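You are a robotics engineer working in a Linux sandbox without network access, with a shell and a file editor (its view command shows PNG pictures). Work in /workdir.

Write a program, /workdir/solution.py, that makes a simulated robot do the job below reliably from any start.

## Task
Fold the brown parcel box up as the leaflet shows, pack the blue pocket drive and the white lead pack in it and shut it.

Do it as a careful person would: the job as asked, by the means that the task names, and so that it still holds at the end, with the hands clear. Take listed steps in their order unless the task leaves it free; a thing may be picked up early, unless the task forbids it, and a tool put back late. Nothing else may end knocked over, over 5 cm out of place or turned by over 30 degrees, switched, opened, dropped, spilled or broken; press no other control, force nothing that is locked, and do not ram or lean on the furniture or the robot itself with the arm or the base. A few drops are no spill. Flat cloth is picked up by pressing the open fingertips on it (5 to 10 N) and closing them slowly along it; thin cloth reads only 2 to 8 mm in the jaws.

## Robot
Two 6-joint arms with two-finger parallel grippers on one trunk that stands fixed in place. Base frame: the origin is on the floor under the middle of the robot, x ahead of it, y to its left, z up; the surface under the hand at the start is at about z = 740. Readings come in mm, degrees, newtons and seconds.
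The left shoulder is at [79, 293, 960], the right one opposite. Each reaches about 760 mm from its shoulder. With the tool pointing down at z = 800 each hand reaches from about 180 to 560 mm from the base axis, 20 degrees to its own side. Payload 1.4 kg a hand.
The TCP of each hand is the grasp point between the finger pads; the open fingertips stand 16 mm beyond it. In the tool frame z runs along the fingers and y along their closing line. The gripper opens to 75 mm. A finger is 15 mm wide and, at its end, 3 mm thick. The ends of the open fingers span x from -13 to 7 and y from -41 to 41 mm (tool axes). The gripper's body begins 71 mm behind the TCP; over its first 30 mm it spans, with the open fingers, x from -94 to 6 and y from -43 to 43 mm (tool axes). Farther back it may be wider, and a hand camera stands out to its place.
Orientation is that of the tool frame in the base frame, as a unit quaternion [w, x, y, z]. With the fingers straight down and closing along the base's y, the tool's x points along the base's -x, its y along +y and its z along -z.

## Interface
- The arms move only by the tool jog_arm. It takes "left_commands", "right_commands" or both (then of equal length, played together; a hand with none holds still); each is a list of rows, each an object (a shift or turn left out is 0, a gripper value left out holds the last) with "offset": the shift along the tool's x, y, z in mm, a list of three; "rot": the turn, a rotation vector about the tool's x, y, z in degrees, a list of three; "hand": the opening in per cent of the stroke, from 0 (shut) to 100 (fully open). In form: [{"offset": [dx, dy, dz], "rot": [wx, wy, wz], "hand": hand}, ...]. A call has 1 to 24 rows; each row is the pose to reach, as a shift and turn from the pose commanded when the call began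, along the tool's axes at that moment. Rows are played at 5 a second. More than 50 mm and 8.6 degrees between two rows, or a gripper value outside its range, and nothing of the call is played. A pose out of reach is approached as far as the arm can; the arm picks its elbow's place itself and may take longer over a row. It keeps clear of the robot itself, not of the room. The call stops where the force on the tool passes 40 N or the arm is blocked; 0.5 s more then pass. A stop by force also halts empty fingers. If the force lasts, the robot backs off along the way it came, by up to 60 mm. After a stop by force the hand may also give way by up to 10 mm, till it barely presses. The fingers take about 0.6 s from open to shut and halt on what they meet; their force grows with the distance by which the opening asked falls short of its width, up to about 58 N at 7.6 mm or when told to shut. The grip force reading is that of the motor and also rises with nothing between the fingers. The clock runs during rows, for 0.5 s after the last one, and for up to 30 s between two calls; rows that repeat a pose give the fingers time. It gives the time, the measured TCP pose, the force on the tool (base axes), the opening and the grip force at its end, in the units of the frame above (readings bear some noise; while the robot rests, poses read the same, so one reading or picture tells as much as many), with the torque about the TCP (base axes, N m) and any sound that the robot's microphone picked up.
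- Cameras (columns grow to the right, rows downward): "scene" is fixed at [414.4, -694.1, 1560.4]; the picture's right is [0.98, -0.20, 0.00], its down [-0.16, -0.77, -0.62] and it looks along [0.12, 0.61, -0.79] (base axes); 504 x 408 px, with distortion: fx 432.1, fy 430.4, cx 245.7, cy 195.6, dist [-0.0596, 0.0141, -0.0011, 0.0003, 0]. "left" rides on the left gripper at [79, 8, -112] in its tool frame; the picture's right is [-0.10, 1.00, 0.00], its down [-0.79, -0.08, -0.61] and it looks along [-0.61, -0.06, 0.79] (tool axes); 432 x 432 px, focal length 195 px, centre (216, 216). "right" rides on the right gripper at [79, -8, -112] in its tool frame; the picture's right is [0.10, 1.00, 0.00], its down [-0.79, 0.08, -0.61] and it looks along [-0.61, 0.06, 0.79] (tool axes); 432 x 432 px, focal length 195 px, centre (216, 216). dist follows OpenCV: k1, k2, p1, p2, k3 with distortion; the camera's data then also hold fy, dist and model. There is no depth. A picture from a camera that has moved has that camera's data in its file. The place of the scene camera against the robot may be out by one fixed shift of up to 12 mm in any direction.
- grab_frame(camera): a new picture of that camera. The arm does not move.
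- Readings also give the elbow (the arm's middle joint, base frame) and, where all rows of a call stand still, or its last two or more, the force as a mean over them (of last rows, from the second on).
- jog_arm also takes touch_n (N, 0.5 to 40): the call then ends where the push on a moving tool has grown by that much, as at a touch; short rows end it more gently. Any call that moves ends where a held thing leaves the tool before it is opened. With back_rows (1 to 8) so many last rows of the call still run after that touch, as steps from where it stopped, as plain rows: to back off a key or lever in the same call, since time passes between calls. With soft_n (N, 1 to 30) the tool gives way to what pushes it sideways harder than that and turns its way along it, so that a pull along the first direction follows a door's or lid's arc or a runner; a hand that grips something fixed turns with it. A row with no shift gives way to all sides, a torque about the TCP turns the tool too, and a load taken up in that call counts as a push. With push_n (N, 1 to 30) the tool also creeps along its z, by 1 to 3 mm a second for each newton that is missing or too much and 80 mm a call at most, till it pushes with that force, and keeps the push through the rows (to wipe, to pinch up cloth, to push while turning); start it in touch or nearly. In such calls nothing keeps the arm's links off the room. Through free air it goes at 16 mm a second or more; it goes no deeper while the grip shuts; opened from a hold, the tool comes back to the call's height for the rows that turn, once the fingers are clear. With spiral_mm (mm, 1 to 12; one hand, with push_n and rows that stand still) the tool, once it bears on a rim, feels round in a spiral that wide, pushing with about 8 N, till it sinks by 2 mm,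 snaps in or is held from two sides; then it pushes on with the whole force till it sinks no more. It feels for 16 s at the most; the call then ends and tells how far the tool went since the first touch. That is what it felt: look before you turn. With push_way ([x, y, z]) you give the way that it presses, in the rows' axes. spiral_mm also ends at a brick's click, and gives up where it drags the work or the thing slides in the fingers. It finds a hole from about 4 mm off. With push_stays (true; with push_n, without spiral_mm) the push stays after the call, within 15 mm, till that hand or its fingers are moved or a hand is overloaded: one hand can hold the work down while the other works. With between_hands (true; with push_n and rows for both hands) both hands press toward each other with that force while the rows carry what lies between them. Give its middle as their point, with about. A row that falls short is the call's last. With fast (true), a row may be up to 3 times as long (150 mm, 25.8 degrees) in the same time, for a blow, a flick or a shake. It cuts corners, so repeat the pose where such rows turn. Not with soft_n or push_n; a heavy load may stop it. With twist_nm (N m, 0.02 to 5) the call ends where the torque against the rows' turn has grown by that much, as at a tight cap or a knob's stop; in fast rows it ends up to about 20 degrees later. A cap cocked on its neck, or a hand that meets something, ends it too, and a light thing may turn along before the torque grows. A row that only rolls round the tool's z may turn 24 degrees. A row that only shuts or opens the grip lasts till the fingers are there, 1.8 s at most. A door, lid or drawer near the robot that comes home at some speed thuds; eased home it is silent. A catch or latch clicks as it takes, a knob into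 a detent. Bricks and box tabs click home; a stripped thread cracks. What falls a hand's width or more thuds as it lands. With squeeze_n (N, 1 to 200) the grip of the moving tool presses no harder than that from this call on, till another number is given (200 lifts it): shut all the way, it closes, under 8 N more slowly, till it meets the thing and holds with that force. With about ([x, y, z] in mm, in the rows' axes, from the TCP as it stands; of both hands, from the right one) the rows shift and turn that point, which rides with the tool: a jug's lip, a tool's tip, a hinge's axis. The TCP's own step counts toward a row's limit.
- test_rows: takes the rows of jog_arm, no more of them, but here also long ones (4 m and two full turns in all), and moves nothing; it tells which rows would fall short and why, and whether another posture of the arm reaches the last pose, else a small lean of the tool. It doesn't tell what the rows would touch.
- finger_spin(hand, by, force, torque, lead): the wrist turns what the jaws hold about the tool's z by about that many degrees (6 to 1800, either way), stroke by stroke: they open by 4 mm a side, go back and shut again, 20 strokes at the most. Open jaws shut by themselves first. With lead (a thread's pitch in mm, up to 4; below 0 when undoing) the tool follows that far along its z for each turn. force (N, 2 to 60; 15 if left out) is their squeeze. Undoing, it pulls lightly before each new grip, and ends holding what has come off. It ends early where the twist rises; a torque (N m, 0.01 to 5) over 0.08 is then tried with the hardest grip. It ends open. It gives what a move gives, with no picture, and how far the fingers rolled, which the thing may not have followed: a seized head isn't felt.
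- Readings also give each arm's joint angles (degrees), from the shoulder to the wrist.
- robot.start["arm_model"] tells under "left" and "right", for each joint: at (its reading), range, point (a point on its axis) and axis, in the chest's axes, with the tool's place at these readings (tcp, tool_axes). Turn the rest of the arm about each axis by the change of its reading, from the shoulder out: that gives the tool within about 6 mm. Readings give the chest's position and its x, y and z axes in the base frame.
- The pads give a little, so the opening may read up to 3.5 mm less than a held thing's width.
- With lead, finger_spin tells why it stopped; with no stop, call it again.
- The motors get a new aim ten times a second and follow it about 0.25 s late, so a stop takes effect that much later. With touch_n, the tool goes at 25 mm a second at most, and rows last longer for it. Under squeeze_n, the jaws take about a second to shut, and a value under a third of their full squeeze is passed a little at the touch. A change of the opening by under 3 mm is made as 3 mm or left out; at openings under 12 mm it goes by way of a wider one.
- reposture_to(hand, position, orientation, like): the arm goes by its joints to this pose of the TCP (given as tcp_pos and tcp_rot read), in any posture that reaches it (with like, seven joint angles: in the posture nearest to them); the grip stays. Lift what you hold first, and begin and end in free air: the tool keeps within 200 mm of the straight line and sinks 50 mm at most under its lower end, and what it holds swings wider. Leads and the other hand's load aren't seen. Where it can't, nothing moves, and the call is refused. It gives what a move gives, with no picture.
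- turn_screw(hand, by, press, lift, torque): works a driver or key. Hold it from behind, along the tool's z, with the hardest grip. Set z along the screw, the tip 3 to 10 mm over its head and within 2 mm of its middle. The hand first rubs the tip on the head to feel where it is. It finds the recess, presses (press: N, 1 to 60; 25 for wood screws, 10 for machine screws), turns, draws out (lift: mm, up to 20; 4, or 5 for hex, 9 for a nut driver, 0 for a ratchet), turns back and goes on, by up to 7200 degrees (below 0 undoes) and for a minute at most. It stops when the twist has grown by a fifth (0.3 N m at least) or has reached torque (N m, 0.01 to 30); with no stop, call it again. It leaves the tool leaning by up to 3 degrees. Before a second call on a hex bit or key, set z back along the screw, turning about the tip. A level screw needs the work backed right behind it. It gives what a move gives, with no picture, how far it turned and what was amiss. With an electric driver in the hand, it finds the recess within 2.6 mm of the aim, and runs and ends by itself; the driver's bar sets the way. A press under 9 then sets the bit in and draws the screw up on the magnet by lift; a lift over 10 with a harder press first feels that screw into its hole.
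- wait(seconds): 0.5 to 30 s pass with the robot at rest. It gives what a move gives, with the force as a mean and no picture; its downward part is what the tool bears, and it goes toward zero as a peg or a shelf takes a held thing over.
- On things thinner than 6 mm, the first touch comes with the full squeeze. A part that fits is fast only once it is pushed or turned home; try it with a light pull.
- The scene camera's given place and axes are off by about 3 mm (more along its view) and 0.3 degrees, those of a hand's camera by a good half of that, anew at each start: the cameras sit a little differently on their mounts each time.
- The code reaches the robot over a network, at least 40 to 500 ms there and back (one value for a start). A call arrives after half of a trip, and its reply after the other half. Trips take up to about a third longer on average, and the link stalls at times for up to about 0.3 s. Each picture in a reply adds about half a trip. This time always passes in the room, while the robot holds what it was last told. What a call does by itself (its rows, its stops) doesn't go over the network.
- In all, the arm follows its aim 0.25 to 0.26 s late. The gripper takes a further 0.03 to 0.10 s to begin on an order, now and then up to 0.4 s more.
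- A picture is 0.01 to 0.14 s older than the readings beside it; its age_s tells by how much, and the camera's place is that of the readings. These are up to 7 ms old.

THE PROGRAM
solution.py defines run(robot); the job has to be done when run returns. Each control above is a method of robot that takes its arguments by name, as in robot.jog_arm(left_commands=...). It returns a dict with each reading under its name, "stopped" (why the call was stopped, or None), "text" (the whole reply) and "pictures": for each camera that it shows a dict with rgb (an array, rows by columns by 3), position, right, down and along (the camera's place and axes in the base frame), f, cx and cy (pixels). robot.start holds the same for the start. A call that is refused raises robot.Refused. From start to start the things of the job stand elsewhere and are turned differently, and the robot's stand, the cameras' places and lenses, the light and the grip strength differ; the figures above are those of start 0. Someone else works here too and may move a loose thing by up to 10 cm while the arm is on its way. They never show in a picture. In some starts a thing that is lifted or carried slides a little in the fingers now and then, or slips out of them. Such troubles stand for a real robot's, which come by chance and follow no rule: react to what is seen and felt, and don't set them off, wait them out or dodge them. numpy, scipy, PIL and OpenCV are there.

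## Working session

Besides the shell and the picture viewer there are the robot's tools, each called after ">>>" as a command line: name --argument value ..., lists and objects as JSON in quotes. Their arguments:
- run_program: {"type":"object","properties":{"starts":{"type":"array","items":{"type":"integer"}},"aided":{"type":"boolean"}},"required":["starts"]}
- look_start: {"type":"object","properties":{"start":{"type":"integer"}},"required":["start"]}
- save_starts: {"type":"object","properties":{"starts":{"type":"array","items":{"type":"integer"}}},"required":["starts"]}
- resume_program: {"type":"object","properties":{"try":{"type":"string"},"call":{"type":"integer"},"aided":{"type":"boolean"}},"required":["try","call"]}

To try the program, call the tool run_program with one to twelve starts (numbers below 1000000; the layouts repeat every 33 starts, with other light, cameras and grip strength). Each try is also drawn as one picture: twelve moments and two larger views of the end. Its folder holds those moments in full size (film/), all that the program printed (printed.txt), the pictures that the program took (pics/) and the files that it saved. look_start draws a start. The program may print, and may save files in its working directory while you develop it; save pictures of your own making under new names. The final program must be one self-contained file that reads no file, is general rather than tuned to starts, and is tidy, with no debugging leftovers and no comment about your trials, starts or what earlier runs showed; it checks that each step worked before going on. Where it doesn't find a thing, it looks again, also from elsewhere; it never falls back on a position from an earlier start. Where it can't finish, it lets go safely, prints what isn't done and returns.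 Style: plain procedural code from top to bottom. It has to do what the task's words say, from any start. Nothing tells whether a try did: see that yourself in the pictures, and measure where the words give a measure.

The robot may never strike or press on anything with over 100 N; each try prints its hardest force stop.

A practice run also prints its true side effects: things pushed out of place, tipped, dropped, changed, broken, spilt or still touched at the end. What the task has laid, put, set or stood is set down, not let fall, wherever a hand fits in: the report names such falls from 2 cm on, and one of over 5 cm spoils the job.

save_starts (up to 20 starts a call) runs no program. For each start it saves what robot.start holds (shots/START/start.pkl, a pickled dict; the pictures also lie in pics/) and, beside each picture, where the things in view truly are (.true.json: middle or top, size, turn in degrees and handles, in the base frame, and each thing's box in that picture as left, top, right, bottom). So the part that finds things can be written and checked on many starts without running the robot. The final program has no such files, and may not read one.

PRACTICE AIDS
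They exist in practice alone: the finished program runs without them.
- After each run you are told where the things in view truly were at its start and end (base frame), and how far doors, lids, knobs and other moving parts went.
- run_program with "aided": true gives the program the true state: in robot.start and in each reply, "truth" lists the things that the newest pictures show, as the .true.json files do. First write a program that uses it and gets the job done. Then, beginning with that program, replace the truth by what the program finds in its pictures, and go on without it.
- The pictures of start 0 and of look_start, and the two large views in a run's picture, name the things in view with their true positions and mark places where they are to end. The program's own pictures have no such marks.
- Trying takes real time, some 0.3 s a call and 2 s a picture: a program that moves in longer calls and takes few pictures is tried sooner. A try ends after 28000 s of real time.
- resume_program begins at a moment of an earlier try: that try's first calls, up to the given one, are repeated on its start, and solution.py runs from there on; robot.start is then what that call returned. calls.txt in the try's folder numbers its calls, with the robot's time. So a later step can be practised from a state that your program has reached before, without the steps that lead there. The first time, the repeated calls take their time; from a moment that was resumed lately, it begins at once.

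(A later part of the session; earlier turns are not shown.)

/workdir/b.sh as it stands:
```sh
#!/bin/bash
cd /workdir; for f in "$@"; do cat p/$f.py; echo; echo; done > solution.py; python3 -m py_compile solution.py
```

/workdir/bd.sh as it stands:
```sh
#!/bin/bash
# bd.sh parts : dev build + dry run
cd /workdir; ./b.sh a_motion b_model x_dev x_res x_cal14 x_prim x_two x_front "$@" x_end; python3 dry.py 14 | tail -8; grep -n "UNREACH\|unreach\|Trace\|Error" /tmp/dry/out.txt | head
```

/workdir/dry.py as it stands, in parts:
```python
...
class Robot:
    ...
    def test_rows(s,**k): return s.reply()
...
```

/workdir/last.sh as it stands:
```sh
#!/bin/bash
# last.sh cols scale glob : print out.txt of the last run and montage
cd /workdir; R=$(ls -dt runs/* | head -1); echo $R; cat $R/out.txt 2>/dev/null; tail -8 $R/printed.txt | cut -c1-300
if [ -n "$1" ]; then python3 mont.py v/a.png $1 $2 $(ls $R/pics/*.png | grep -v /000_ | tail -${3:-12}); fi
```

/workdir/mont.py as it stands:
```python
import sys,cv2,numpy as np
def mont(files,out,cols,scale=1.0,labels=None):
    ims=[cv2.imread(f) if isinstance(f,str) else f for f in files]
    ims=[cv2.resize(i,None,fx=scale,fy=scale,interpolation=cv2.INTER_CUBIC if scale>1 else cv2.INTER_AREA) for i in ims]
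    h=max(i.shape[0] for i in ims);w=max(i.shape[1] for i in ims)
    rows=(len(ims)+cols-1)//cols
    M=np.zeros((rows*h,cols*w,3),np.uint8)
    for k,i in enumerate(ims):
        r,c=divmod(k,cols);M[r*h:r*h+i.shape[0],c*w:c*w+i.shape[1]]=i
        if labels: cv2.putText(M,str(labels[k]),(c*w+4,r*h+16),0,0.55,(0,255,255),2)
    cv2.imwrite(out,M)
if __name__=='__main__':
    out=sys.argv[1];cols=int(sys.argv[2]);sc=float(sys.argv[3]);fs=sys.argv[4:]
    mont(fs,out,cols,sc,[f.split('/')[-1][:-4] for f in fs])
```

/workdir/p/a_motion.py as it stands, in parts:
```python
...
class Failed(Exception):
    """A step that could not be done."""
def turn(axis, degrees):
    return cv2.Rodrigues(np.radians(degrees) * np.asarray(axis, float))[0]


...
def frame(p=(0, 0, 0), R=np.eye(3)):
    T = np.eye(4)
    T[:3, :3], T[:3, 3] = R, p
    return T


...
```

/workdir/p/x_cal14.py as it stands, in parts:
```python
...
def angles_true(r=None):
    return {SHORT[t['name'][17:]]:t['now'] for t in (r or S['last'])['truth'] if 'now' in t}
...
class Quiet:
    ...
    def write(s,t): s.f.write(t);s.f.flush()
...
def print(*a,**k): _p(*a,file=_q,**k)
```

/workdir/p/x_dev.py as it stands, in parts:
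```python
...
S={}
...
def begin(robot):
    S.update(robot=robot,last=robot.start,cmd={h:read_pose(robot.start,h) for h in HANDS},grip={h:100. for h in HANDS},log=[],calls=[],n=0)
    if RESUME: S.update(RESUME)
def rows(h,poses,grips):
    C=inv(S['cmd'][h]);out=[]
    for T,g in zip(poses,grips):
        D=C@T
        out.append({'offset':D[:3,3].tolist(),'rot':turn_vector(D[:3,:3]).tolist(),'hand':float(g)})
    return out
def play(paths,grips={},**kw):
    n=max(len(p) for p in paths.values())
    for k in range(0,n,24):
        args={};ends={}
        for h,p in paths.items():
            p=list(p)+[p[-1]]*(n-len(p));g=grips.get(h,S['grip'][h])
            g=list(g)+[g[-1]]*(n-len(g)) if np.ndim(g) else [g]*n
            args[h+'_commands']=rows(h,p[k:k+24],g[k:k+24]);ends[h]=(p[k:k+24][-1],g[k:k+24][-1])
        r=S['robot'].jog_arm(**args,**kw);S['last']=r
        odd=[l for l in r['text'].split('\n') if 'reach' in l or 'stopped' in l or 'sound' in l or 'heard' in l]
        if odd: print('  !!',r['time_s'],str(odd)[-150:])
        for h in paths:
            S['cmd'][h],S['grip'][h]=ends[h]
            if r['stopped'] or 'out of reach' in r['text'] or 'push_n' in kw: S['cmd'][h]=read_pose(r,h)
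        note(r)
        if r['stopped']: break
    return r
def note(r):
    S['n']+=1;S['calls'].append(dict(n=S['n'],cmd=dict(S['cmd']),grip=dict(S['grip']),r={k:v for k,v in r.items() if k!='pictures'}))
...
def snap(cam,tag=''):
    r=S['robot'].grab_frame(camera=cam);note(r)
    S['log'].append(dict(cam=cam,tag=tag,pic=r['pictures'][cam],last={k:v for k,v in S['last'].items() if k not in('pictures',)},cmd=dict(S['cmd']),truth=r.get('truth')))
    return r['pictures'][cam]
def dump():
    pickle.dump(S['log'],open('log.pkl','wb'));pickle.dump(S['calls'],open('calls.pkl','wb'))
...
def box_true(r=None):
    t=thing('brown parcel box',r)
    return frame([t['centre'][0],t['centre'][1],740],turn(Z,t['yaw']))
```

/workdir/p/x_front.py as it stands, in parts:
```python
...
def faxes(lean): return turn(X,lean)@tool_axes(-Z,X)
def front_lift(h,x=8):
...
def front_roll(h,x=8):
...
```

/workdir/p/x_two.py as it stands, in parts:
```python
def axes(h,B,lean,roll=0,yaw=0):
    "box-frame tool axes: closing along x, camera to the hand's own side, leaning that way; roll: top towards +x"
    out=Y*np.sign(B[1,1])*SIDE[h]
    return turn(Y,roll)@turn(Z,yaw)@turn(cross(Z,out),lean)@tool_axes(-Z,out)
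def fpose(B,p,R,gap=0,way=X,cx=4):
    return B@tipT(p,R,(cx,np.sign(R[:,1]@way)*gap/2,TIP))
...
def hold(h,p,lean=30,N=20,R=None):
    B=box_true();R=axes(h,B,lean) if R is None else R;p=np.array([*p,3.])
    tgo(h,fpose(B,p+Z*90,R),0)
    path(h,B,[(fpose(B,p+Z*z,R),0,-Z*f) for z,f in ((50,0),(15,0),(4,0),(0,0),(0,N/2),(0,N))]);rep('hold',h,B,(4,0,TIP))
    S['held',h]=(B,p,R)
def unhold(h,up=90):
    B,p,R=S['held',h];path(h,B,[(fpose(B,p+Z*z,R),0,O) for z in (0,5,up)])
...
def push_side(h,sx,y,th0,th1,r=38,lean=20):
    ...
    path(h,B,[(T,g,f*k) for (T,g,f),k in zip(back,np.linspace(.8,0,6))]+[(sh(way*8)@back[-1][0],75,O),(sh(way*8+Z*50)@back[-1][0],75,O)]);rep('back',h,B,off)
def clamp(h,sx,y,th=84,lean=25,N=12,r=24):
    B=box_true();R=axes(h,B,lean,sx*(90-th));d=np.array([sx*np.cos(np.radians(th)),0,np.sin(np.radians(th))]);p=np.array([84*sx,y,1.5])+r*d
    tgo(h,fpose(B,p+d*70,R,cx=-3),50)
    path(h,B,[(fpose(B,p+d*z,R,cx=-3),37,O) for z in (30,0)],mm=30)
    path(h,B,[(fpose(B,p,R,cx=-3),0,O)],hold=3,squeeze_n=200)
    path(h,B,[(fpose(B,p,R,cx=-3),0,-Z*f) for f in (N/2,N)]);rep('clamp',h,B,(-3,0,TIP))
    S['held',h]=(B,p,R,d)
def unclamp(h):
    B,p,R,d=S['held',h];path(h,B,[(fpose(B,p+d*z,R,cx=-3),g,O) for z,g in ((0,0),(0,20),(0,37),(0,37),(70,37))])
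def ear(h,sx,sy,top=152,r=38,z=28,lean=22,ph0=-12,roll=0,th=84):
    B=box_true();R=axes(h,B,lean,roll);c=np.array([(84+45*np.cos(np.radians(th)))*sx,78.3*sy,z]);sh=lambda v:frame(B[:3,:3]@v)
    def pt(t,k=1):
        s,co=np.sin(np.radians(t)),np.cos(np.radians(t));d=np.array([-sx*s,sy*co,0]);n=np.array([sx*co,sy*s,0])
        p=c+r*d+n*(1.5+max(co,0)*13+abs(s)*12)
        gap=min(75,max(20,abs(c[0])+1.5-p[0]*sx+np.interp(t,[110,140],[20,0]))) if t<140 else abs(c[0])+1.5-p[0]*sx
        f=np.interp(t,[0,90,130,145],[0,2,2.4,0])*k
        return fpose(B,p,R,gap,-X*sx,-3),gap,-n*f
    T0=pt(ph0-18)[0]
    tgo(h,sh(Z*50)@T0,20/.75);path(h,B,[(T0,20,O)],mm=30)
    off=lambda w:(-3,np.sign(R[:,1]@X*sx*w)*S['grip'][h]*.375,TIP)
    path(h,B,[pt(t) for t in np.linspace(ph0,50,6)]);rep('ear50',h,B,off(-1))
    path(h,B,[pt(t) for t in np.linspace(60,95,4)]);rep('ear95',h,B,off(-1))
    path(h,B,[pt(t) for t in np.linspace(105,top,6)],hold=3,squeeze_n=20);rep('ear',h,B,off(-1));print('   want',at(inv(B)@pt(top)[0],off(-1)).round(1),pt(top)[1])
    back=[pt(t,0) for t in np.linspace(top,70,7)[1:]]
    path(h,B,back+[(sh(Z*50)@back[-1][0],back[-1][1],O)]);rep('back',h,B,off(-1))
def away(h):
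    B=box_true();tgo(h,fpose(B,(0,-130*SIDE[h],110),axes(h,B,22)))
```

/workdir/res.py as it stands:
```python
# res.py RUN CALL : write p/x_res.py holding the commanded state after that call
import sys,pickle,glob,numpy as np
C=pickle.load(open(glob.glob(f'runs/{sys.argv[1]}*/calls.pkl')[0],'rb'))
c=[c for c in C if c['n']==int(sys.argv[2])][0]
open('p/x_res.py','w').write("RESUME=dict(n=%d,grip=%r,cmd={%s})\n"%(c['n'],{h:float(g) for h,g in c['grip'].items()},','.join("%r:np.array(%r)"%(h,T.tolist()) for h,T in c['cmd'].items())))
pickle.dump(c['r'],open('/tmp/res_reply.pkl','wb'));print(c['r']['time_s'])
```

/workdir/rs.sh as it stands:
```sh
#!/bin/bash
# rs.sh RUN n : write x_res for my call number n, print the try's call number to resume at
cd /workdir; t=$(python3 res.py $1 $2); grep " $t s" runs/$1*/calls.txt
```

```bash
cd /workdir && ./last.sh 3 1.2 3 | cut -c1-300 | grep -v "^right_\|^chest"
```

```text
runs/022_start14
136 t90 l tip [   8.  -115.7   77.6] cmd [   6.6 -107.7   81.6] F [ 2.8 -3.1  1.3] gap 0.0 (405.0, -85.0, 741.0, 176.0, 0) {'inner': 6.7, 'top': 7.9, 'bear-': 74.8, 'bear+': 74.4, 'front': 61.7, 'fear+': 80.2, 'fear-': 82.4, 'side-': 79.3, 'side+': 75.0}
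    want [   8.  -115.2   79.6] 0 [ 0.   3.1 -1.4]
137 t150 l tip [  7.9 -52.4  73.6] cmd [  6.4 -45.3  73.5] F [ 2.  -4.7  2.7] gap 0.0 (405.0, -85.0, 741.0, 176.0, 0) {'inner': 12.8, 'top': 33.0, 'front': 94.7, 'bear-': 74.8, 'bear+': 74.4, 'fear+': 107.8, 'fear-': 118.5, 'side-': 78.2, 'side+': 74.8}
    want [  8.  -52.4  72.6] 0 [ 0.   3.2 -2.3]
138 t190 l tip [  7.6 -35.4  58.8] cmd [  7.4 -45.7  44.8] F [-1.2  0.6  8. ] gap 55.6 (405.0, -85.0, 741.0, 176.0, 0) {'top': 54.3, 'inner': 22.0, 'front': 94.0, 'fear+': 116.0, 'bear+': 74.4, 'bear-': 74.7, 'fear-': 115.6, 'side+': 79.6, 'side-': 79.8}
    want [  8.  -44.7  50.7] 55 [ 0.   2.1 -5.4]
139 t226 l tip [  9.6 -45.5  46.5] cmd [  7.9 -57.7  24.2] F [ 0.2 -7.3 25.2] gap 42.1 (405.0, -85.0, 741.0, 176.0, 0) {'top': 28.1, 'inner': 65.5, 'front': 92.9, 'fear+': 112.0, 'bear+': 74.4, 'bear-': 74.7, 'fear-': 111.6, 'side+': 81.6, 'side-': 81.5}
    want [  8.  -52.1  31. ] 32.1 [-0.  -0.  -5.2]
140 t270 l tip [ 11.6 -60.1  36.8] cmd [  8.2 -73.   12.6] F [-1.  -2.7 31.6] gap 37.3 (405.0, -85.0, 741.0, 176.0, 0) {'inner': 84.1, 'top': 17.5, 'front': 91.9, 'fear+': 108.8, 'bear+': 74.4, 'bear-': 74.7, 'fear-': 108.5, 'side+': 83.9, 'side-': 83.9}
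    want [  8.  -73.4  12.5] 9.7 [-0. -0. -0.]
141 squeeze l tip [ 10.9 -77.7  32.3] cmd [  8.2 -77.9  12.6] F [-2.  -3.4 28.1] gap 9.5 (405.0, -85.0, 741.0, 176.0, 0) {'top': 39.5, 'inner': 128.0, 'front': 90.6, 'fear+': 89.9, 'bear-': 74.7, 'bear+': 74.3, 'fear-': 90.0, 'side-': 89.3, 'side+': 87.9}
    want [  8.  -78.2  12.5] 9.7 [-0. -0. -0.]
.9]
left joints allow a turn about the tool's z of: [40.0, -80.0]
142 open l tip [  8.2 -59.1  16.7] cmd [  8.2 -62.9  12.6] F [ 0.5 -0.6  3.3] gap 30.4 (405.0, -85.0, 741.0, 176.0, 0) {'inner': 121.6, 'front': 89.4, 'top': 33.0, 'fear+': 89.5, 'bear-': 74.7, 'bear+': 74.3, 'fear-': 89.6, 'side-': 89.3, 'side+': 87.9}
    want [  8.  -63.2  12.5] 9.7 [-0. -0. -0.]
143 up l tip [  7.2 -62.8  82.3] cmd [  8.2 -62.9  82.6] F [ 3.2 -3.  -0.1] gap 30.4 (405.0, -86.0, 741.0, 176.0, 0) {'inner': 69.7, 'bear-': 74.7, 'top': 14.2, 'bear+': 74.3, 'front': 51.4, 'fear+': 81.1, 'fear-': 85.6, 'side-': 87.9, 'side+': 82.1}
    want [  8.  -63.2  12.5] 9.7 [-0. -0. -0.]
```

View /workdir/v/a.png

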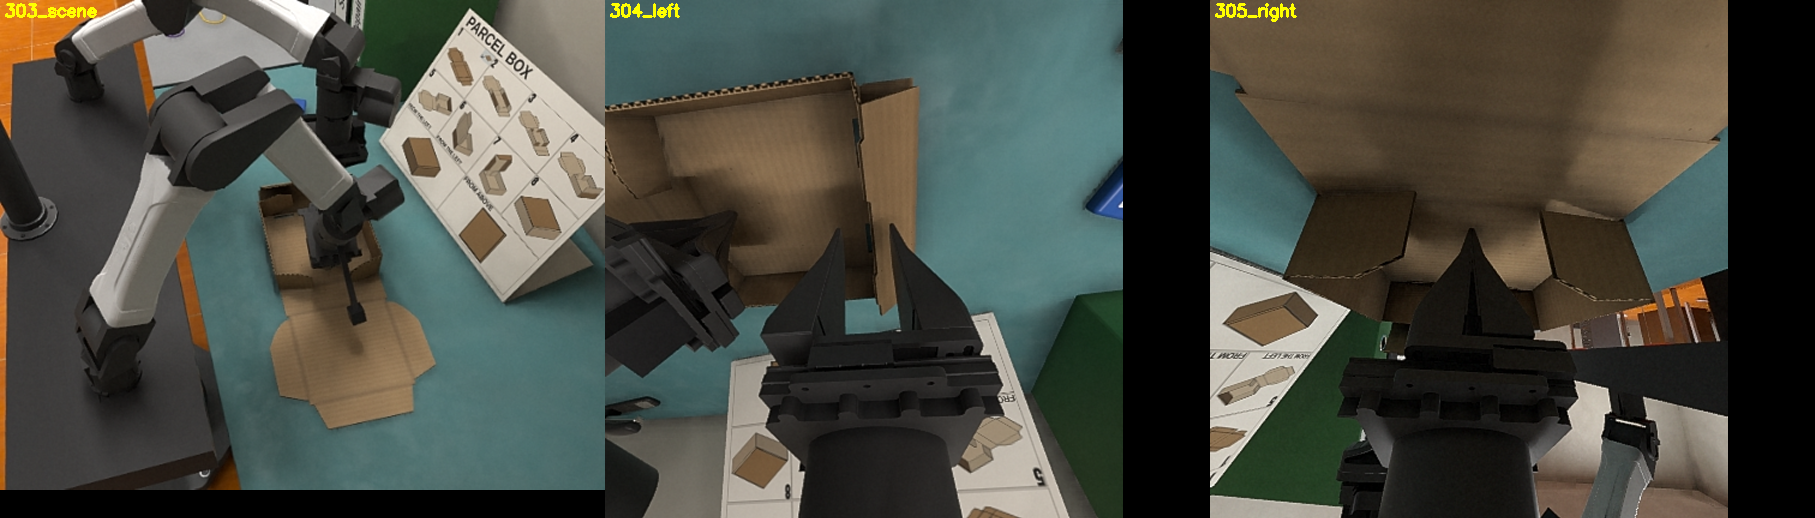

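```bash
cd /workdir
python3 - <<'E'
s=open('/workdir/p/x_two.py').read()
s=s.replace("def ear(h,sx,sy,top=152,r=38,z=28,lean=22,ph0=-12,roll=0,th=84):\n    B=box_true();","def ear(h,sx,sy,top=174,r=38,z=28,lean=22,roll=0,th=85):\n    ph0=angles_true().get(('f' if sy<0 else 'b')+'ear'+'-+'[sx>0],-30);B=box_true();")
s=s.replace("def clamp(h,sx,y,th=84","def clamp(h,sx,y,th=85").replace("np.linspace(105,top,6)","np.linspace(105,top,8)")
open('/workdir/p/x_two.py','w').write(s)
E
cat > p/e8.py <<'E'
def run(robot):
    begin(robot);L,R='left','right'
    S['held',L]=(box_true(),np.array([0,-55,3.]),axes(L,box_true(),30));away(R)
    push_side(R,1,55,82,164);push_side(R,-1,55,88,158);snap('scene')
    unhold(L);away(R)
    clamp(L,1,-55);ear(R,1,1);unclamp(L);away(L)
    clamp(R,1,55);ear(L,1,-1);unclamp(R);away(R)
    clamp(L,-1,-58,th=86,lean=36);ear(R,-1,1,th=86);unclamp(L);away(L)
    clamp(R,-1,55);ear(L,-1,-1,lean=25,roll=12);unclamp(R);away(R);away(L)
    snap('scene');snap('left');snap('right')
    hold(R,(0,55))
    front_lift(L);front_roll(L);snap('scene');snap('left');snap('right')
E
./rs.sh 019 74; ./bd.sh e8
```

```text
180 470.6 s jog_arm
 0
dry: calls 85 time 146
```

>>> resume_program --try "019_start14" --call 180 --aided true

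```text
start 14: the program ran to its end; ended at 626 s after 84 calls; force stops 0; side effects: carton is still touched; picture: runs/023_start14/film.png
truly, at the start (base frame, mm): brown parcel box middle [457.0, -95.0, 741.0], turned -170.0 degrees; blue pocket drive middle [451.0, 251.0, 748.0], turned 68.0 degrees; brown parcel box inside top [458.0, -97.0, 743.0], turned -170.0 degrees; white lead pack middle [299.0, 215.0, 750.0], turned -19.0 degrees; brown parcel box right side middle [350.0, -114.0, 741.0], turned to 0.0 degrees (shut 90.0, open 0.0); brown parcel box right front ear middle [332.0, -8.0, 741.0], turned to -0.0 degrees (shut 90.0, open 0.0); brown parcel box front wall middle [439.0, 9.0, 741.0], turned to -0.0 degrees (shut 90.0, open 0.0); brown parcel box right back ear middle [368.0, -218.0, 741.0], turned to 0.0 degrees (shut 90.0, open 0.0); brown parcel box wall top middle [435.0, 37.0, 741.0], turned to -0.0 degrees (shut 90.0, open 0.0); brown parcel box inner wall middle [430.0, 64.0, 741.0], turned to 0.0 degrees (shut 90.0, open 0.0); brown parcel box back wall middle [475.0, -200.0, 741.0], turned to -0.0 degrees (shut 90.0, open 0.0); brown parcel box left side middle [565.0, -77.0, 741.0], turned to 0.0 degrees (shut 90.0, open 0.0); brown parcel box left front ear middle [546.0, 29.0, 741.0], turned to -0.0 degrees (shut 90.0, open 0.0); brown parcel box right lid wing middle [396.0, -320.0, 741.0], turned to 0.0 degrees (shut 90.0, open 0.0); brown parcel box left back ear middle [582.0, -181.0, 741.0], turned to 0.0 degrees (shut 90.0, open 0.0); brown parcel box lid middle [493.0, -300.0, 741.0], turned to 0.0 degrees (shut 90.0, open 0.0)
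truly, at the end (base frame, mm): brown parcel box middle [405.0, -144.0, 741.0], turned 169.0 degrees; blue pocket drive middle [451.0, 251.0, 748.0], turned 68.0 degrees; brown parcel box inside top [405.0, -146.0, 743.0], turned 169.0 degrees; white lead pack middle [299.0, 215.0, 750.0], turned -19.0 degrees; brown parcel box back wall middle [385.0, -249.0, 742.0], turned to 0.2 degrees (shut 90.0, open 0.0); brown parcel box left back ear middle [464.0, -263.0, 766.0], turned to 12.1 degrees (shut 90.0, open 0.0); brown parcel box left side middle [490.0, -161.0, 766.0], turned to 85.3 degrees (shut 90.0, open 0.0); brown parcel box right front ear middle [336.0, -22.0, 765.0], turned to 7.4 degrees (shut 90.0, open 0.0); brown parcel box front wall middle [425.0, -40.0, 742.0], turned to -0.0 degrees (shut 90.0, open 0.0); brown parcel box wall top middle [431.0, -13.0, 742.0], turned to -0.1 degrees (shut 90.0, open 0.0); brown parcel box inner wall middle [436.0, 14.0, 744.0], turned to 5.9 degrees (shut 90.0, open 0.0); brown parcel box right back ear middle [321.0, -212.0, 775.0], turned to 81.5 degrees (shut 90.0, open 0.0); brown parcel box right side middle [312.0, -126.0, 764.0], turned to 64.6 degrees (shut 90.0, open 0.0); brown parcel box left front ear middle [510.0, -55.0, 766.0], turned to 0.9 degrees (shut 90.0, open 0.0); brown parcel box lid middle [366.0, -348.0, 742.0], turned to -0.2 degrees (shut 90.0, open 0.0); brown parcel box left lid wing middle [461.0, -370.0, 742.0], turned to 0.2 degrees (shut 90.0, open 0.0)
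truly, parts that move: brown parcel box right side turns from 90 (shut) to 0 (open) degrees: 0 at the start, 0 to 111.1 on the way, 64.6 at the end; brown parcel box right front ear turns from 90 (shut) to 0 (open) degrees: -0 at the start, -0 to 14.7 on the way, 7.4 at the end; brown parcel box front wall turns from 90 (shut) to 0 (open) degrees: -0 at the start, -0.1 to 1.1 on the way, -0 at the end; brown parcel box right back ear turns from 90 (shut) to 0 (open) degrees: 0 at the start, 0 to 157.8 on the way, 81.5 at the end; brown parcel box wall top turns from 90 (shut) to 0 (open) degrees: -0 at the start, -0.9 to -0 on the way, -0.1 at the end; brown parcel box inner wall turns from 90 (shut) to 0 (open) degrees: 0 at the start, 0 to 5.9 on the way, 5.9 at the end; brown parcel box back wall turns from 90 (shut) to 0 (open) degrees: -0 at the start, -1.4 to 0.7 on the way, 0.2 at the end; brown parcel box left side turns from 90 (shut) to 0 (open) degrees: 0 at the start, 0 to 94.7 on the way, 85.3 at the end
```

```bash
cd /workdir && ./last.sh 4 1 7 | cut -c1-300 | grep -v "^right_\|^chest\|ear50\|ear95\|clamp"
```

```text
runs/023_start14
  !! 477.5 ['right hand out of reach, approached as far as the arm can: row 7 (row 7: the arm would meet the other arm; short by 4.0 mm and 0.0 degrees)']
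78 pushed r tip [70.9 56.8 36.8] cmd [70.9 56.8 36.8] F [10.6  1.4  6.9] gap 75.1 (403.0, -82.0, 742.0, 177.0, 0) {'bear+': 6.0, 'side+': 106.3, 'fear+': 6.3, 'inner': 1.2, 'side-': 88.1, 'bear-': 12.2}
   want [47.9 55.  13.4]
  !! 478.6 ['right hand out of reach, approached as far as the arm can: row 1 (row 1: the arm would meet the other arm; short by 38.0 mm and 6.0 degrees)']
79 back r tip [70.6 56.8 36.8] cmd [70.6 56.8 36.8] F [ 4.2 -0.8  7.5] gap 75.1 (403.0, -82.0, 742.0, 177.0, 0) {'bear+': 5.7, 'side+': 106.9, 'fear+': 5.8, 'inner': 1.2, 'side-': 88.1, 'bear-': 12.2}
  !! 479.6 ['right hand out of reach, approached as far as the arm can: row 1 (row 1: the arm would meet the other arm; short by 39.0 mm and 1.0 degrees)']
  !! 480.5 ['right hand out of reach, approached as far as the arm can: row 1 (row 1: the arm would meet the other arm; short by 24.0 mm and 1.0 degrees)']
  !! 481.6 ['right hand out of reach, approached as far as the arm can: row 1 (row 1: the arm would meet the other arm; short by 28.0 mm and 1.0 degrees)']
82 pushed r tip [-6.6 57.9 34.7] cmd [-6.6 57.9 34.7] F [ 5.2 -0.1  5.4] gap 75.1 (403.0, -82.0, 742.0, 177.0, 0) {'bear+': 4.7, 'side+': 111.1, 'fear+': 4.0, 'inner': 1.2, 'side-': 88.0, 'bear-': 12.2}
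   want [-49.3  55.   17.1]
83 back r tip [-123.3   47.7  106.2] cmd [-97.6  55.1  87.9] F [-0.   0.1 -2.2] gap 74.9 (406.0, -82.0, 741.0, 179.0, 0) {'fear+': 1.8, 'inner': 1.2, 'bear-': 12.1, 'side-': 79.0, 'side+': 82.0}
  !! 486.0 ['left hand out of reach, approached as far as the arm can: row 2 (row 2: the arm would meet the other arm; short by 18.0 mm and 4.0 degrees)']
95 ear r tip [44.4 48.5 20.2] cmd [81.4 40.9 27.9] F [0.6 6.9 3. ] gap 20.5 (400.0, -79.0, 742.0, 179.0, 0) {'bear+': 157.8, 'fear+': 2.8, 'side+': 86.4, 'inner': 1.1, 'bear-': 12.0, 'side-': 79.0}
   want [81.2 40.8 28. ] 8.211334592129802
96 back r tip [ 27.5 105.7  73. ] cmd [ 58.3 107.6  77.9] F [ 0.2  0.2 -1.5] gap 51.3 (399.0, -79.0, 742.0, 179.0, 0) {'fear+': 2.9, 'bear+': 87.4, 'side+': 86.2, 'inner': 1.1, 'bear-': 12.0, 'side-': 79.0}
107 ear l tip [ 85.9 -53.3  19. ] cmd [ 81.3 -40.7  28. ] F [-1.5 -0.9  0.6] gap 18.4 (413.0, -137.0, 741.0, 164.0, 0) {'bear+': 81.5, 'side+': 76.4, 'fear+': 7.6, 'inner': 1.1, 'side-': 79.0, 'bear-': 12.0}
   want [ 81.2 -40.8  28. ] 8.211334592129802
108 back l tip [  64.1 -116.3   69.9] cmd [  58.2 -107.4   78. ] F [-0.3  0.7 -1. ] gap 52.9 (415.0, -141.0, 742.0, 160.0, 0) {'bear+': 81.5, 'side+': 77.1, 'fear+': 7.6, 'side-': 79.0, 'bear-': 12.0, 'inner': 1.1}
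  UNREACH left [-35.  78.  14.  80.  36.  71.] -86.07568705498144
  unreachable left [-37.  78.  14.  81.  31.  69.] -5.518780961545502
  UNREACH left [-35.  82.  14.  77.  36.  71.] -76.46396939726546
  UNREACH left [-36.  85.  14.  74.  36.  71.] -70.95991166874089
  UNREACH left [-36.  85.  14.  74.  36.  71.] -70.95991166874089
  UNREACH left [-36.  85.  14.  74.  36.  71.] -70.95991166874089
  UNREACH left [-36.  85.  14.  74.  36.  71.] -70.95991166874089
119 ear r tip [-114.    24.    44.3] cmd [-80.2  40.9  27.9] F [-5.1 -1.7 -1.9] gap 10.4 (423.0, -133.0, 742.0, 168.0, 0) {'bear-': 12.2, 'side-': 88.1, 'inner': 1.1, 'fear+': 7.4, 'side+': 71.4, 'bear+': 81.5}
   want [-80.4  40.8  28. ] 8.211334592129802
120 back r tip [-84.6  95.7  86.7] cmd [-57.1 107.6  78. ] F [-2.5 -0.5 -0.9] gap 51.5 (420.0, -134.0, 742.0, 167.0, 0) {'inner': 1.1, 'bear-': 11.9, 'fear+': 7.4, 'side-': 88.1, 'back': -1.4, 'side+': 71.4, 'bear+': 81.5}
  UNREACH left [-36.  85.  14.  74.  36.  71.] -70.95991166874089
  UNREACH left [-36.  85.  14.  74.  36.  71.] -70.95991166874089
  UNREACH left [-36.  85.  14.  74.  36.  71.] -70.95991166874089
  UNREACH left [-36.  85.  14.  74.  36.  71.] -70.95991166874089
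  UNREACH left [-35.  78.  14.  80.  36.  71.] -86.07568705498144
  UNREACH left [-33.  78.  14.  68.  20.  71.] -48.513080543819314
  unreachable left [-35.  78.  14.  69.  16.  69.] -5.519282881310772
  UNREACH left [-33.  83.  14.  63.  20.  71.] -40.82378897587691
  UNREACH left [-33.  83.  14.  63.  20.  71.] -25.725821257610363
  UNREACH left [-33.  83.  14.  63.  20.  71.] -20.409472261105833
  UNREACH left [-33.  83.  14.  63.  20.  71.] -14.519059300584303
  UNREACH left [-33.  77.  26.  57.  20.  71.] -10.397173570559033
  UNREACH left [-33.  75.  31.  55.  20.  71.] -7.345029258578819
  UNREACH left [-38.  73.  35.  52.  19.  67.] -0.5001002747571519
  UNREACH left [-38.  74.  33.  52.  18.  66.] -6.128205953101059
  UNREACH left [-39.  74.  32.  52.  18.  65.] -6.711335397364991
  UNREACH left [-40.  75.  30.  53.  18.  64.] -8.009994177926359
  UNREACH left [-40.  78.  24.  56.  17.  64.] -11.169173886649759
  UNREACH left [-41.  83.  14.  61.  17.  63.] -16.21658698993312
  UNREACH left [-41.  83.  14.  60.  17.  63.] -21.205053229116032
  UNREACH left [-41.  84.  14.  60.  17.  63.] -25.860995732331702
131 ear l tip [-56.1 -57.9  10.6] cmd [-63.  -49.6  25.8] F [ 6.5 -4.7  2. ] gap 10.1 (405.0, -145.0, 741.0, 169.0, 0) {'side-': 93.4, 'bear-': 11.9, 'inner': 1.1, 'fear+': 7.2, 'side+': 71.4, 'bear+': 81.5}
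   want [-81.2 -40.8  28. ] 8.211334592129802
  UNREACH left [-41.  83.  14.  60.  17.  63.] -17.437578849056166
  UNREACH left [-40.  76.  29.  54.  18.  64.] -8.833568683510492
  UNREACH left [-39.  74.  32.  52.  18.  65.] -6.472038404792869
  UNREACH left [-38.  73.  35.  52.  19.  67.] -0.08246406486604485
  UNREACH left [-35.  71.  27.  62.  19.  69.] -9.85574631098072
132 back l tip [ -44.4 -114.5   65.3] cmd [ -54.1 -108.8   77.1] F [-1.8  1.8  0.7] gap 52.9 (405.0, -144.0, 742.0, 169.0, 0) {'bear-': 11.9, 'side-': 88.1, 'inner': 1.1, 'fear+': 7.2, 'bear+': 81.5, 'side+': 71.4}
140 hold r tip [-36.   52.6   1.6] cmd [ 16.8  78.4 -10.7] F [ 1.4 -0.9 14. ] gap 0.0 (405.0, -144.0, 741.0, 169.0, 0) {'bear-': 11.9, 'side-': 88.1, 'bear+': 81.5, 'inner': 1.1, 'fear+': 7.2, 'side+': 71.4}
142 down l tip [  15.4 -202.6   -1.3] cmd [   7.7 -195.5   -3. ] F [-1.1  1.2 10.4] gap 74.7 (405.0, -144.0, 741.0, 169.0, 0) {'bear-': 11.9, 'side-': 88.1, 'fear+': 7.2, 'bear+': 81.5, 'side+': 71.4}
143 edge l tip [  16.4 -196.7   -1.3] cmd [   4.5 -163.5   -0.8] F [ 0.1 -8.6 11.3] gap 75.1 (405.0, -144.0, 741.0, 169.0, 0) {'bear-': 11.9, 'side-': 88.1, 'fear+': 7.2, 'bear+': 81.5, 'side+': 71.4}
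144 lifted l tip [  12.2 -152.6   58.5] cmd [   6.4 -143.5   68.2] F [ 3.4 -2.9  0.1] gap 75.1 (405.0, -144.0, 741.0, 169.0, 0) {'bear-': 12.1, 'side-': 85.3, 'inner': 5.9, 'fear+': 7.5, 'bear+': 81.5, 'side+': 64.6}
145 free l tip [  14.  -212.5   34.5] cmd [   8.  -205.2   40.1] F [-1.3  0.3  0.4] gap 75.1 (405.0, -144.0, 741.0, 169.0, 0) {'inner': 5.9, 'bear-': 12.1, 'side-': 85.3, 'bear+': 81.5, 'fear+': 7.5, 'side+': 64.6}
148 t90 l tip [  13.5 -107.5   69.7] cmd [   7.1 -102.3   80.9] F [-7.8  3.  -1.2] gap 0.0 (405.0, -144.0, 741.0, 169.0, 0) {'bear-': 12.1, 'side-': 85.3, 'inner': 5.9, 'fear+': 7.4, 'bear+': 81.5, 'side+': 64.6}
    want [   8.  -109.9   79.5] 0 [ 0.   3.1 -1.6]
149 t150 l tip [ 14.7 -50.5  61.2] cmd [  6.9 -45.   73. ] F [ 3.8 -2.9  0.8] gap 0.0 (405.0, -144.0, 741.0, 169.0, 0) {'bear-': 12.1, 'side-': 85.3, 'fear+': 7.4, 'bear+': 81.5, 'side+': 64.6, 'inner': 5.9}
    want [  8.  -52.4  72.6] 0 [ 0.   3.2 -2.3]
150 t190 l tip [ 15.5 -51.8  30.6] cmd [  7.7 -45.4  43.7] F [ 6.5 -2.8  1.9] gap 55.1 (405.0, -144.0, 741.0, 169.0, 0) {'bear-': 12.1, 'side-': 85.3, 'fear+': 7.4, 'inner': 5.9, 'bear+': 81.5, 'side+': 64.6}
    want [  8.  -44.7  50.7] 55 [ 0.   2.1 -5.4]
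151 t226 l tip [ 15.2 -65.7  11.1] cmd [  7.8 -57.5  23.2] F [ 6.9 -4.9  0.2] gap 32.0 (405.0, -144.0, 741.0, 169.0, 0) {'bear-': 12.1, 'side-': 85.3, 'fear+': 7.4, 'inner': 5.9, 'bear+': 81.5, 'side+': 64.6}
    want [  8.  -52.1  31. ] 32.1 [-0.  -0.  -5.2]
  UNREACH left [-42.  74.  34.  67.   8. -31.] -0.9601327721635329
  UNREACH left [-42.  76.  30.  70.   6. -31.] -8.35073905616261
  UNREACH left [-42.  80.  23.  75.   5. -32.] -11.71455913503084
  UNREACH left [-43.  84.  14.  80.   3. -32.] -15.074426854986513
  UNREACH left [-43.  84.  14.  80.   2. -32.] -18.433154043846883
  UNREACH left [-44.  84.  14.  81.  -0. -33.] -21.794446887459316
152 t270 l tip [ 23.  -84.9   2.3] cmd [ 21.9 -81.7  11. ] F [-0.5 -0.5  4.5] gap 10.1 (405.0, -144.0, 741.0, 169.0, 0) {'bear-': 12.1, 'fear+': 7.4, 'side-': 85.3, 'inner': 5.9, 'bear+': 81.5, 'side+': 64.6}
    want [  8.  -73.4  12.5] 9.7 [-0. -0. -0.]
  UNREACH left [-44.  84.  14.  81.  -0. -33.] -21.794446887459316
153 squeeze l tip [ 28.2 -92.6   3.2] cmd [ 21.9 -86.5  11. ] F [-0.1 -0.   1.2] gap 0.0 (405.0, -144.0, 741.0, 169.0, 0) {'fear+': 7.4, 'bear-': 12.1, 'side-': 85.3, 'inner': 5.9, 'bear+': 81.5, 'side+': 64.6}
    want [  8.  -78.2  12.5] 9.7 [-0. -0. -0.]
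3, 15.6]
left joints allow a turn about the tool's z of: [0.0, -80.0]
  UNREACH left [-44.  84.  14.  81.  -0. -33.] -21.794446887459316
154 open l tip [ 29.9 -85.3   2.3] cmd [ 21.9 -71.5  11.1] F [ 0.5 -3.3  2.4] gap 29.9 (405.0, -144.0, 741.0, 169.0, 0) {'fear+': 7.4, 'inner': 5.9, 'bear-': 12.1, 'side-': 85.3, 'bear+': 81.5, 'side+': 64.6}
    want [  8.  -63.2  12.5] 9.7 [-0. -0. -0.]
  UNREACH left [-44.  77.  14.  89.  -0. -33.] -32.91488590374465
155 up l tip [ 36.2 -84.8  63. ] cmd [ 30.8 -77.2  76.5] F [-2.9  1.2 -1. ] gap 30.1 (405.0, -144.0, 741.0, 169.0, 0) {'bear-': 12.1, 'side-': 85.3, 'fear+': 7.4, 'inner': 5.9, 'bear+': 81.5, 'side+': 64.6}
    want [  8.  -63.2  12.5] 9.7 [-0. -0. -0.]
```

View /workdir/v/a.png

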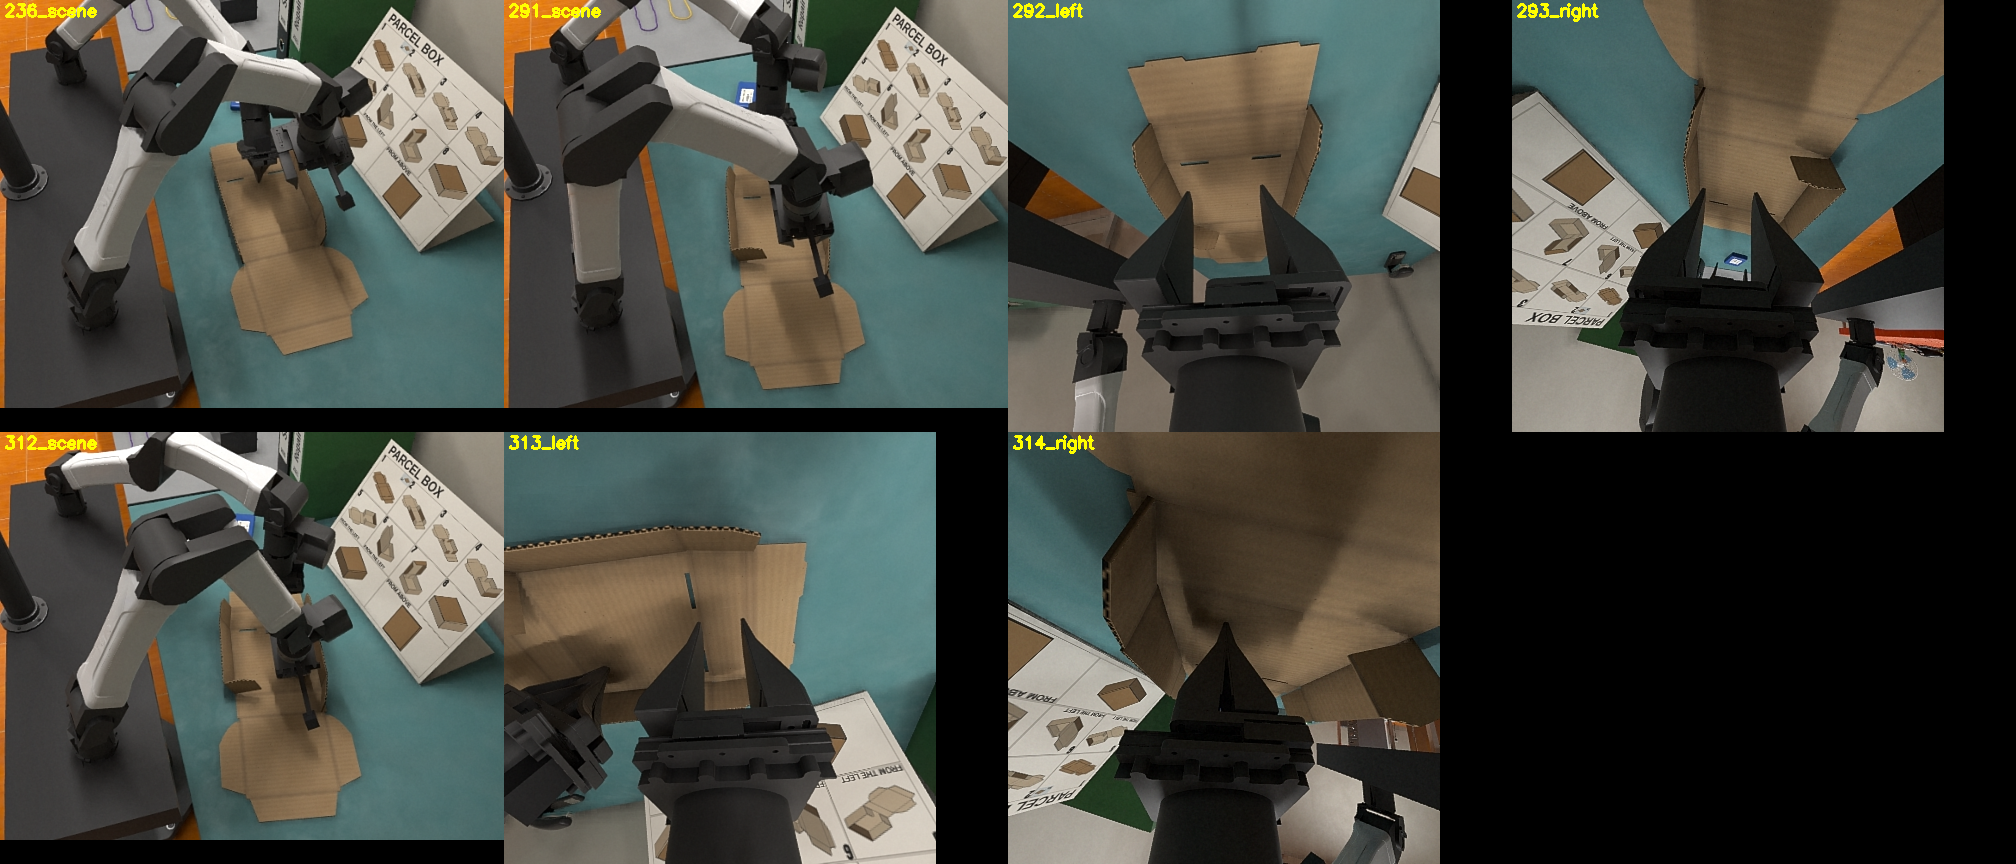

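```bash
cd /workdir
python3 - <<'E'
s=open('/workdir/p/x_dev.py').read()
s=s.replace("        note(r)\n        if r['stopped']: break","        note(r)\n        if (r['stopped'] or 'out of reach' in r['text']) and not S.get('lenient'): raise Failed('short')\n        if r['stopped']: break")
open('/workdir/p/x_dev.py','w').write(s)
E
cat > p/e10.py <<'E'
import re
def run(robot):
    begin(robot);B=frame((400,-60,800),turn(Z,180));res=[]
    def test(A,RB,xb,zb,tag):
        far=fpose(B,(xb,260,zb),RB,cx=-2);near=fpose(B,(xb,-20,zb),RB,cx=-2)
        PL=[S['cmd']['left'],A,A];PR=[far,far,near]
        r=robot.test_rows(left_commands=rows('left',PL,[0]*3),right_commands=rows('right',PR,[100]*3))
        m=re.findall(r'row 3: ([^;]*); short by ([\d.]+)',r['text'])
        if not res: print(r['text'])
        d=float(m[-1][1])-20 if m else None
        res.append((A,RB,xb,zb,d,r['text']));print(tag,xb,zb,d,m[-1][0][-12:] if m else r['text'][:100])
    for la,lb in ((0,0),(15,15),(30,15),(30,30),(40,25)):
        for xb in (0,50,100,150):
            test(fpose(B,(-40,0,0),axes('left',B,la),cx=-2),axes('right',B,lb),xb-40,0,'out %d %d'%(la,lb))
    for la,lb in ((0,0),(0,30),(25,30),(-15,30),(0,45)):
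        for xb,zb in ((0,0),(0,-40),(60,0),(-60,0)):
            test(fpose(B,(0,0,0),faxes(la),cx=-2),axes('right',B,lb),xb,zb,'front %d %d'%(la,lb))
    for la,lb in ((0,0),(0,30),(25,30)):
        for xb,zb in ((0,0),(0,-40)):
            test(fpose(B,(0,0,0),faxes(la),cx=-2),faxes(-lb),xb,zb,'both front %d %d'%(la,lb))
    pickle.dump(res,open('res.pkl','wb'))
E
./b.sh a_motion b_model x_dev x_cal14 x_prim x_two x_front e10 x_end
```

```text
(no output)
```

>>> run_program --starts '[14]'

```text
start 14: the program ran to its end; ended at 14 s after 46 calls; force stops 0; side effects: none; picture: runs/024_start14/film.png
truly, at the start (base frame, mm): brown parcel box middle [457.0, -95.0, 741.0], turned -170.0 degrees; blue pocket drive middle [451.0, 251.0, 748.0], turned 68.0 degrees; brown parcel box inside top [458.0, -97.0, 743.0], turned -170.0 degrees; white lead pack middle [299.0, 215.0, 750.0], turned -19.0 degrees; brown parcel box right side middle [350.0, -114.0, 741.0], turned to 0.0 degrees (shut 90.0, open 0.0); brown parcel box right front ear middle [332.0, -8.0, 741.0], turned to -0.0 degrees (shut 90.0, open 0.0); brown parcel box front wall middle [439.0, 9.0, 741.0], turned to -0.0 degrees (shut 90.0, open 0.0); brown parcel box right back ear middle [368.0, -218.0, 741.0], turned to 0.0 degrees (shut 90.0, open 0.0); brown parcel box wall top middle [435.0, 37.0, 741.0], turned to -0.0 degrees (shut 90.0, open 0.0); brown parcel box inner wall middle [430.0, 64.0, 741.0], turned to 0.0 degrees (shut 90.0, open 0.0); brown parcel box back wall middle [475.0, -200.0, 741.0], turned to -0.0 degrees (shut 90.0, open 0.0); brown parcel box left side middle [565.0, -77.0, 741.0], turned to 0.0 degrees (shut 90.0, open 0.0); brown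 parcel box left front ear middle [546.0, 29.0, 741.0], turned to -0.0 degrees (shut 90.0, open 0.0); brown parcel box right lid wing middle [396.0, -320.0, 741.0], turned to 0.0 degrees (shut 90.0, open 0.0); brown parcel box left back ear middle [582.0, -181.0, 741.0], turned to 0.0 degrees (shut 90.0, open 0.0); brown parcel box lid middle [493.0, -300.0, 741.0], turned to 0.0 degrees (shut 90.0, open 0.0)
truly, at the end (base frame, mm): brown parcel box middle [457.0, -95.0, 741.0], turned -170.0 degrees; blue pocket drive middle [451.0, 251.0, 748.0], turned 68.0 degrees; brown parcel box inside top [458.0, -97.0, 743.0], turned -170.0 degrees; white lead pack middle [299.0, 215.0, 750.0], turned -19.0 degrees; brown parcel box right side middle [350.0, -114.0, 741.0], turned to 0.0 degrees (shut 90.0, open 0.0); brown parcel box right front ear middle [332.0, -8.0, 741.0], turned to -0.0 degrees (shut 90.0, open 0.0); brown parcel box front wall middle [439.0, 9.0, 741.0], turned to -0.0 degrees (shut 90.0, open 0.0); brown parcel box right back ear middle [368.0, -218.0, 741.0], turned to 0.0 degrees (shut 90.0, open 0.0); brown parcel box wall top middle [435.0, 37.0, 741.0], turned to -0.0 degrees (shut 90.0, open 0.0); brown parcel box inner wall middle [430.0, 64.0, 741.0], turned to 0.0 degrees (shut 90.0, open 0.0); brown parcel box back wall middle [475.0, -200.0, 741.0], turned to -0.0 degrees (shut 90.0, open 0.0); brown parcel box left side middle [565.0, -77.0, 741.0], turned to 0.0 degrees (shut 90.0, open 0.0); brown parcel box left front ear middle [546.0, 29.0, 741.0], turned to -0.0 degrees (shut 90.0, open 0.0); brown parcel box right lid wing middle [396.0, -320.0, 741.0], turned to 0.0 degrees (shut 90.0, open 0.0); brown parcel box left back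 ear middle [582.0, -181.0, 741.0], turned to 0.0 degrees (shut 90.0, open 0.0); brown parcel box lid middle [493.0, -300.0, 741.0], turned to 0.0 degrees (shut 90.0, open 0.0)
truly, parts that move: brown parcel box right side turns from 90 (shut) to 0 (open) degrees: 0 at the start, 0 to 0 on the way, 0 at the end; brown parcel box right front ear turns from 90 (shut) to 0 (open) degrees: -0 at the start, -0 to -0 on the way, -0 at the end; brown parcel box front wall turns from 90 (shut) to 0 (open) degrees: -0 at the start, -0 to -0 on the way, -0 at the end; brown parcel box right back ear turns from 90 (shut) to 0 (open) degrees: 0 at the start, 0 to 0 on the way, 0 at the end; brown parcel box wall top turns from 90 (shut) to 0 (open) degrees: -0 at the start, -0 to -0 on the way, -0 at the end; brown parcel box inner wall turns from 90 (shut) to 0 (open) degrees: 0 at the start, 0 to 0 on the way, 0 at the end; brown parcel box back wall turns from 90 (shut) to 0 (open) degrees: -0 at the start, -0 to -0 on the way, -0 at the end; brown parcel box left side turns from 90 (shut) to 0 (open) degrees: 0 at the start, 0 to 0 on the way, 0 at the end
```

```bash
cd /workdir && ./last.sh | cut -c1-400
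```

```text
runs/024_start14
left hand would fall short: row 2, 3 (row 2: joint 4 at its end (1 is at the shoulder); short by 34.0 mm and 5.0 degrees; no clear posture reaches the last pose from here)
right hand would fall short: row 3 (row 3: the arm would meet the other arm; short by 200.0 mm and 0.0 degrees; another posture of the arm reaches the last pose)
out 0 0 -40 0 180.0 he other arm
out 0 0 10 0 187.0 he other arm
out 0 0 60 0 140.0 he other arm
out 0 0 110 0 16.0 he other arm
out 15 15 -40 0 116.0 he other arm
out 15 15 10 0 109.0 he other arm
out 15 15 60 0 77.0 he other arm
out 15 15 110 0 None every row is in reach
out 30 15 -40 0 74.0 he other arm
out 30 15 10 0 60.0 he other arm
out 30 15 60 0 34.0 he other arm
out 30 15 110 0 None every row is in reach
out 30 30 -40 0 25.0 he other arm
out 30 30 10 0 11.0 he other arm
out 30 30 60 0 None every row is in reach
out 30 30 110 0 None every row is in reach
out 40 25 -40 0 12.0 he other arm
out 40 25 10 0 -4.0 he other arm
out 40 25 60 0 None every row is in reach
out 40 25 110 0 None every row is in reach
front 0 0 0 0 174.0 he other arm
front 0 0 0 -40 165.0 he other arm
front 0 0 60 0 129.0 he other arm
front 0 0 -60 0 165.0 he other arm
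front 0 30 0 0 78.0 he other arm
front 0 30 0 -40 68.0 he other arm
front 0 30 60 0 29.0 he other arm
front 0 30 -60 0 71.0 he other arm
front 25 30 0 0 -3.0 he other arm
front 25 30 0 -40 -9.0 he other arm
front 25 30 60 0 None every row is in reach
front 25 30 -60 0 -3.0 he other arm
front -15 30 0 0 78.0 he other arm
front -15 30 0 -40 66.0 he other arm
front -15 30 60 0 40.0 he other arm
front -15 30 -60 0 89.0 he other arm
front 0 45 0 0 29.0 he other arm
front 0 45 0 -40 13.0 he other arm
front 0 45 60 0 None right hand would fall short: row 1, 2 (row 1: joint 6 at its end (1 is at the shoulder); short by 5.
front 0 45 -60 0 26.0 he other arm
both front 0 0 0 0 131.0 he other arm
both front 0 0 0 -40 127.0 he other arm
both front 0 30 0 0 38.0 he other arm
both front 0 30 0 -40 32.0 he other arm
both front 25 30 0 0 None every row is in reach
both front 25 30 0 -40 None every row is in reach
```

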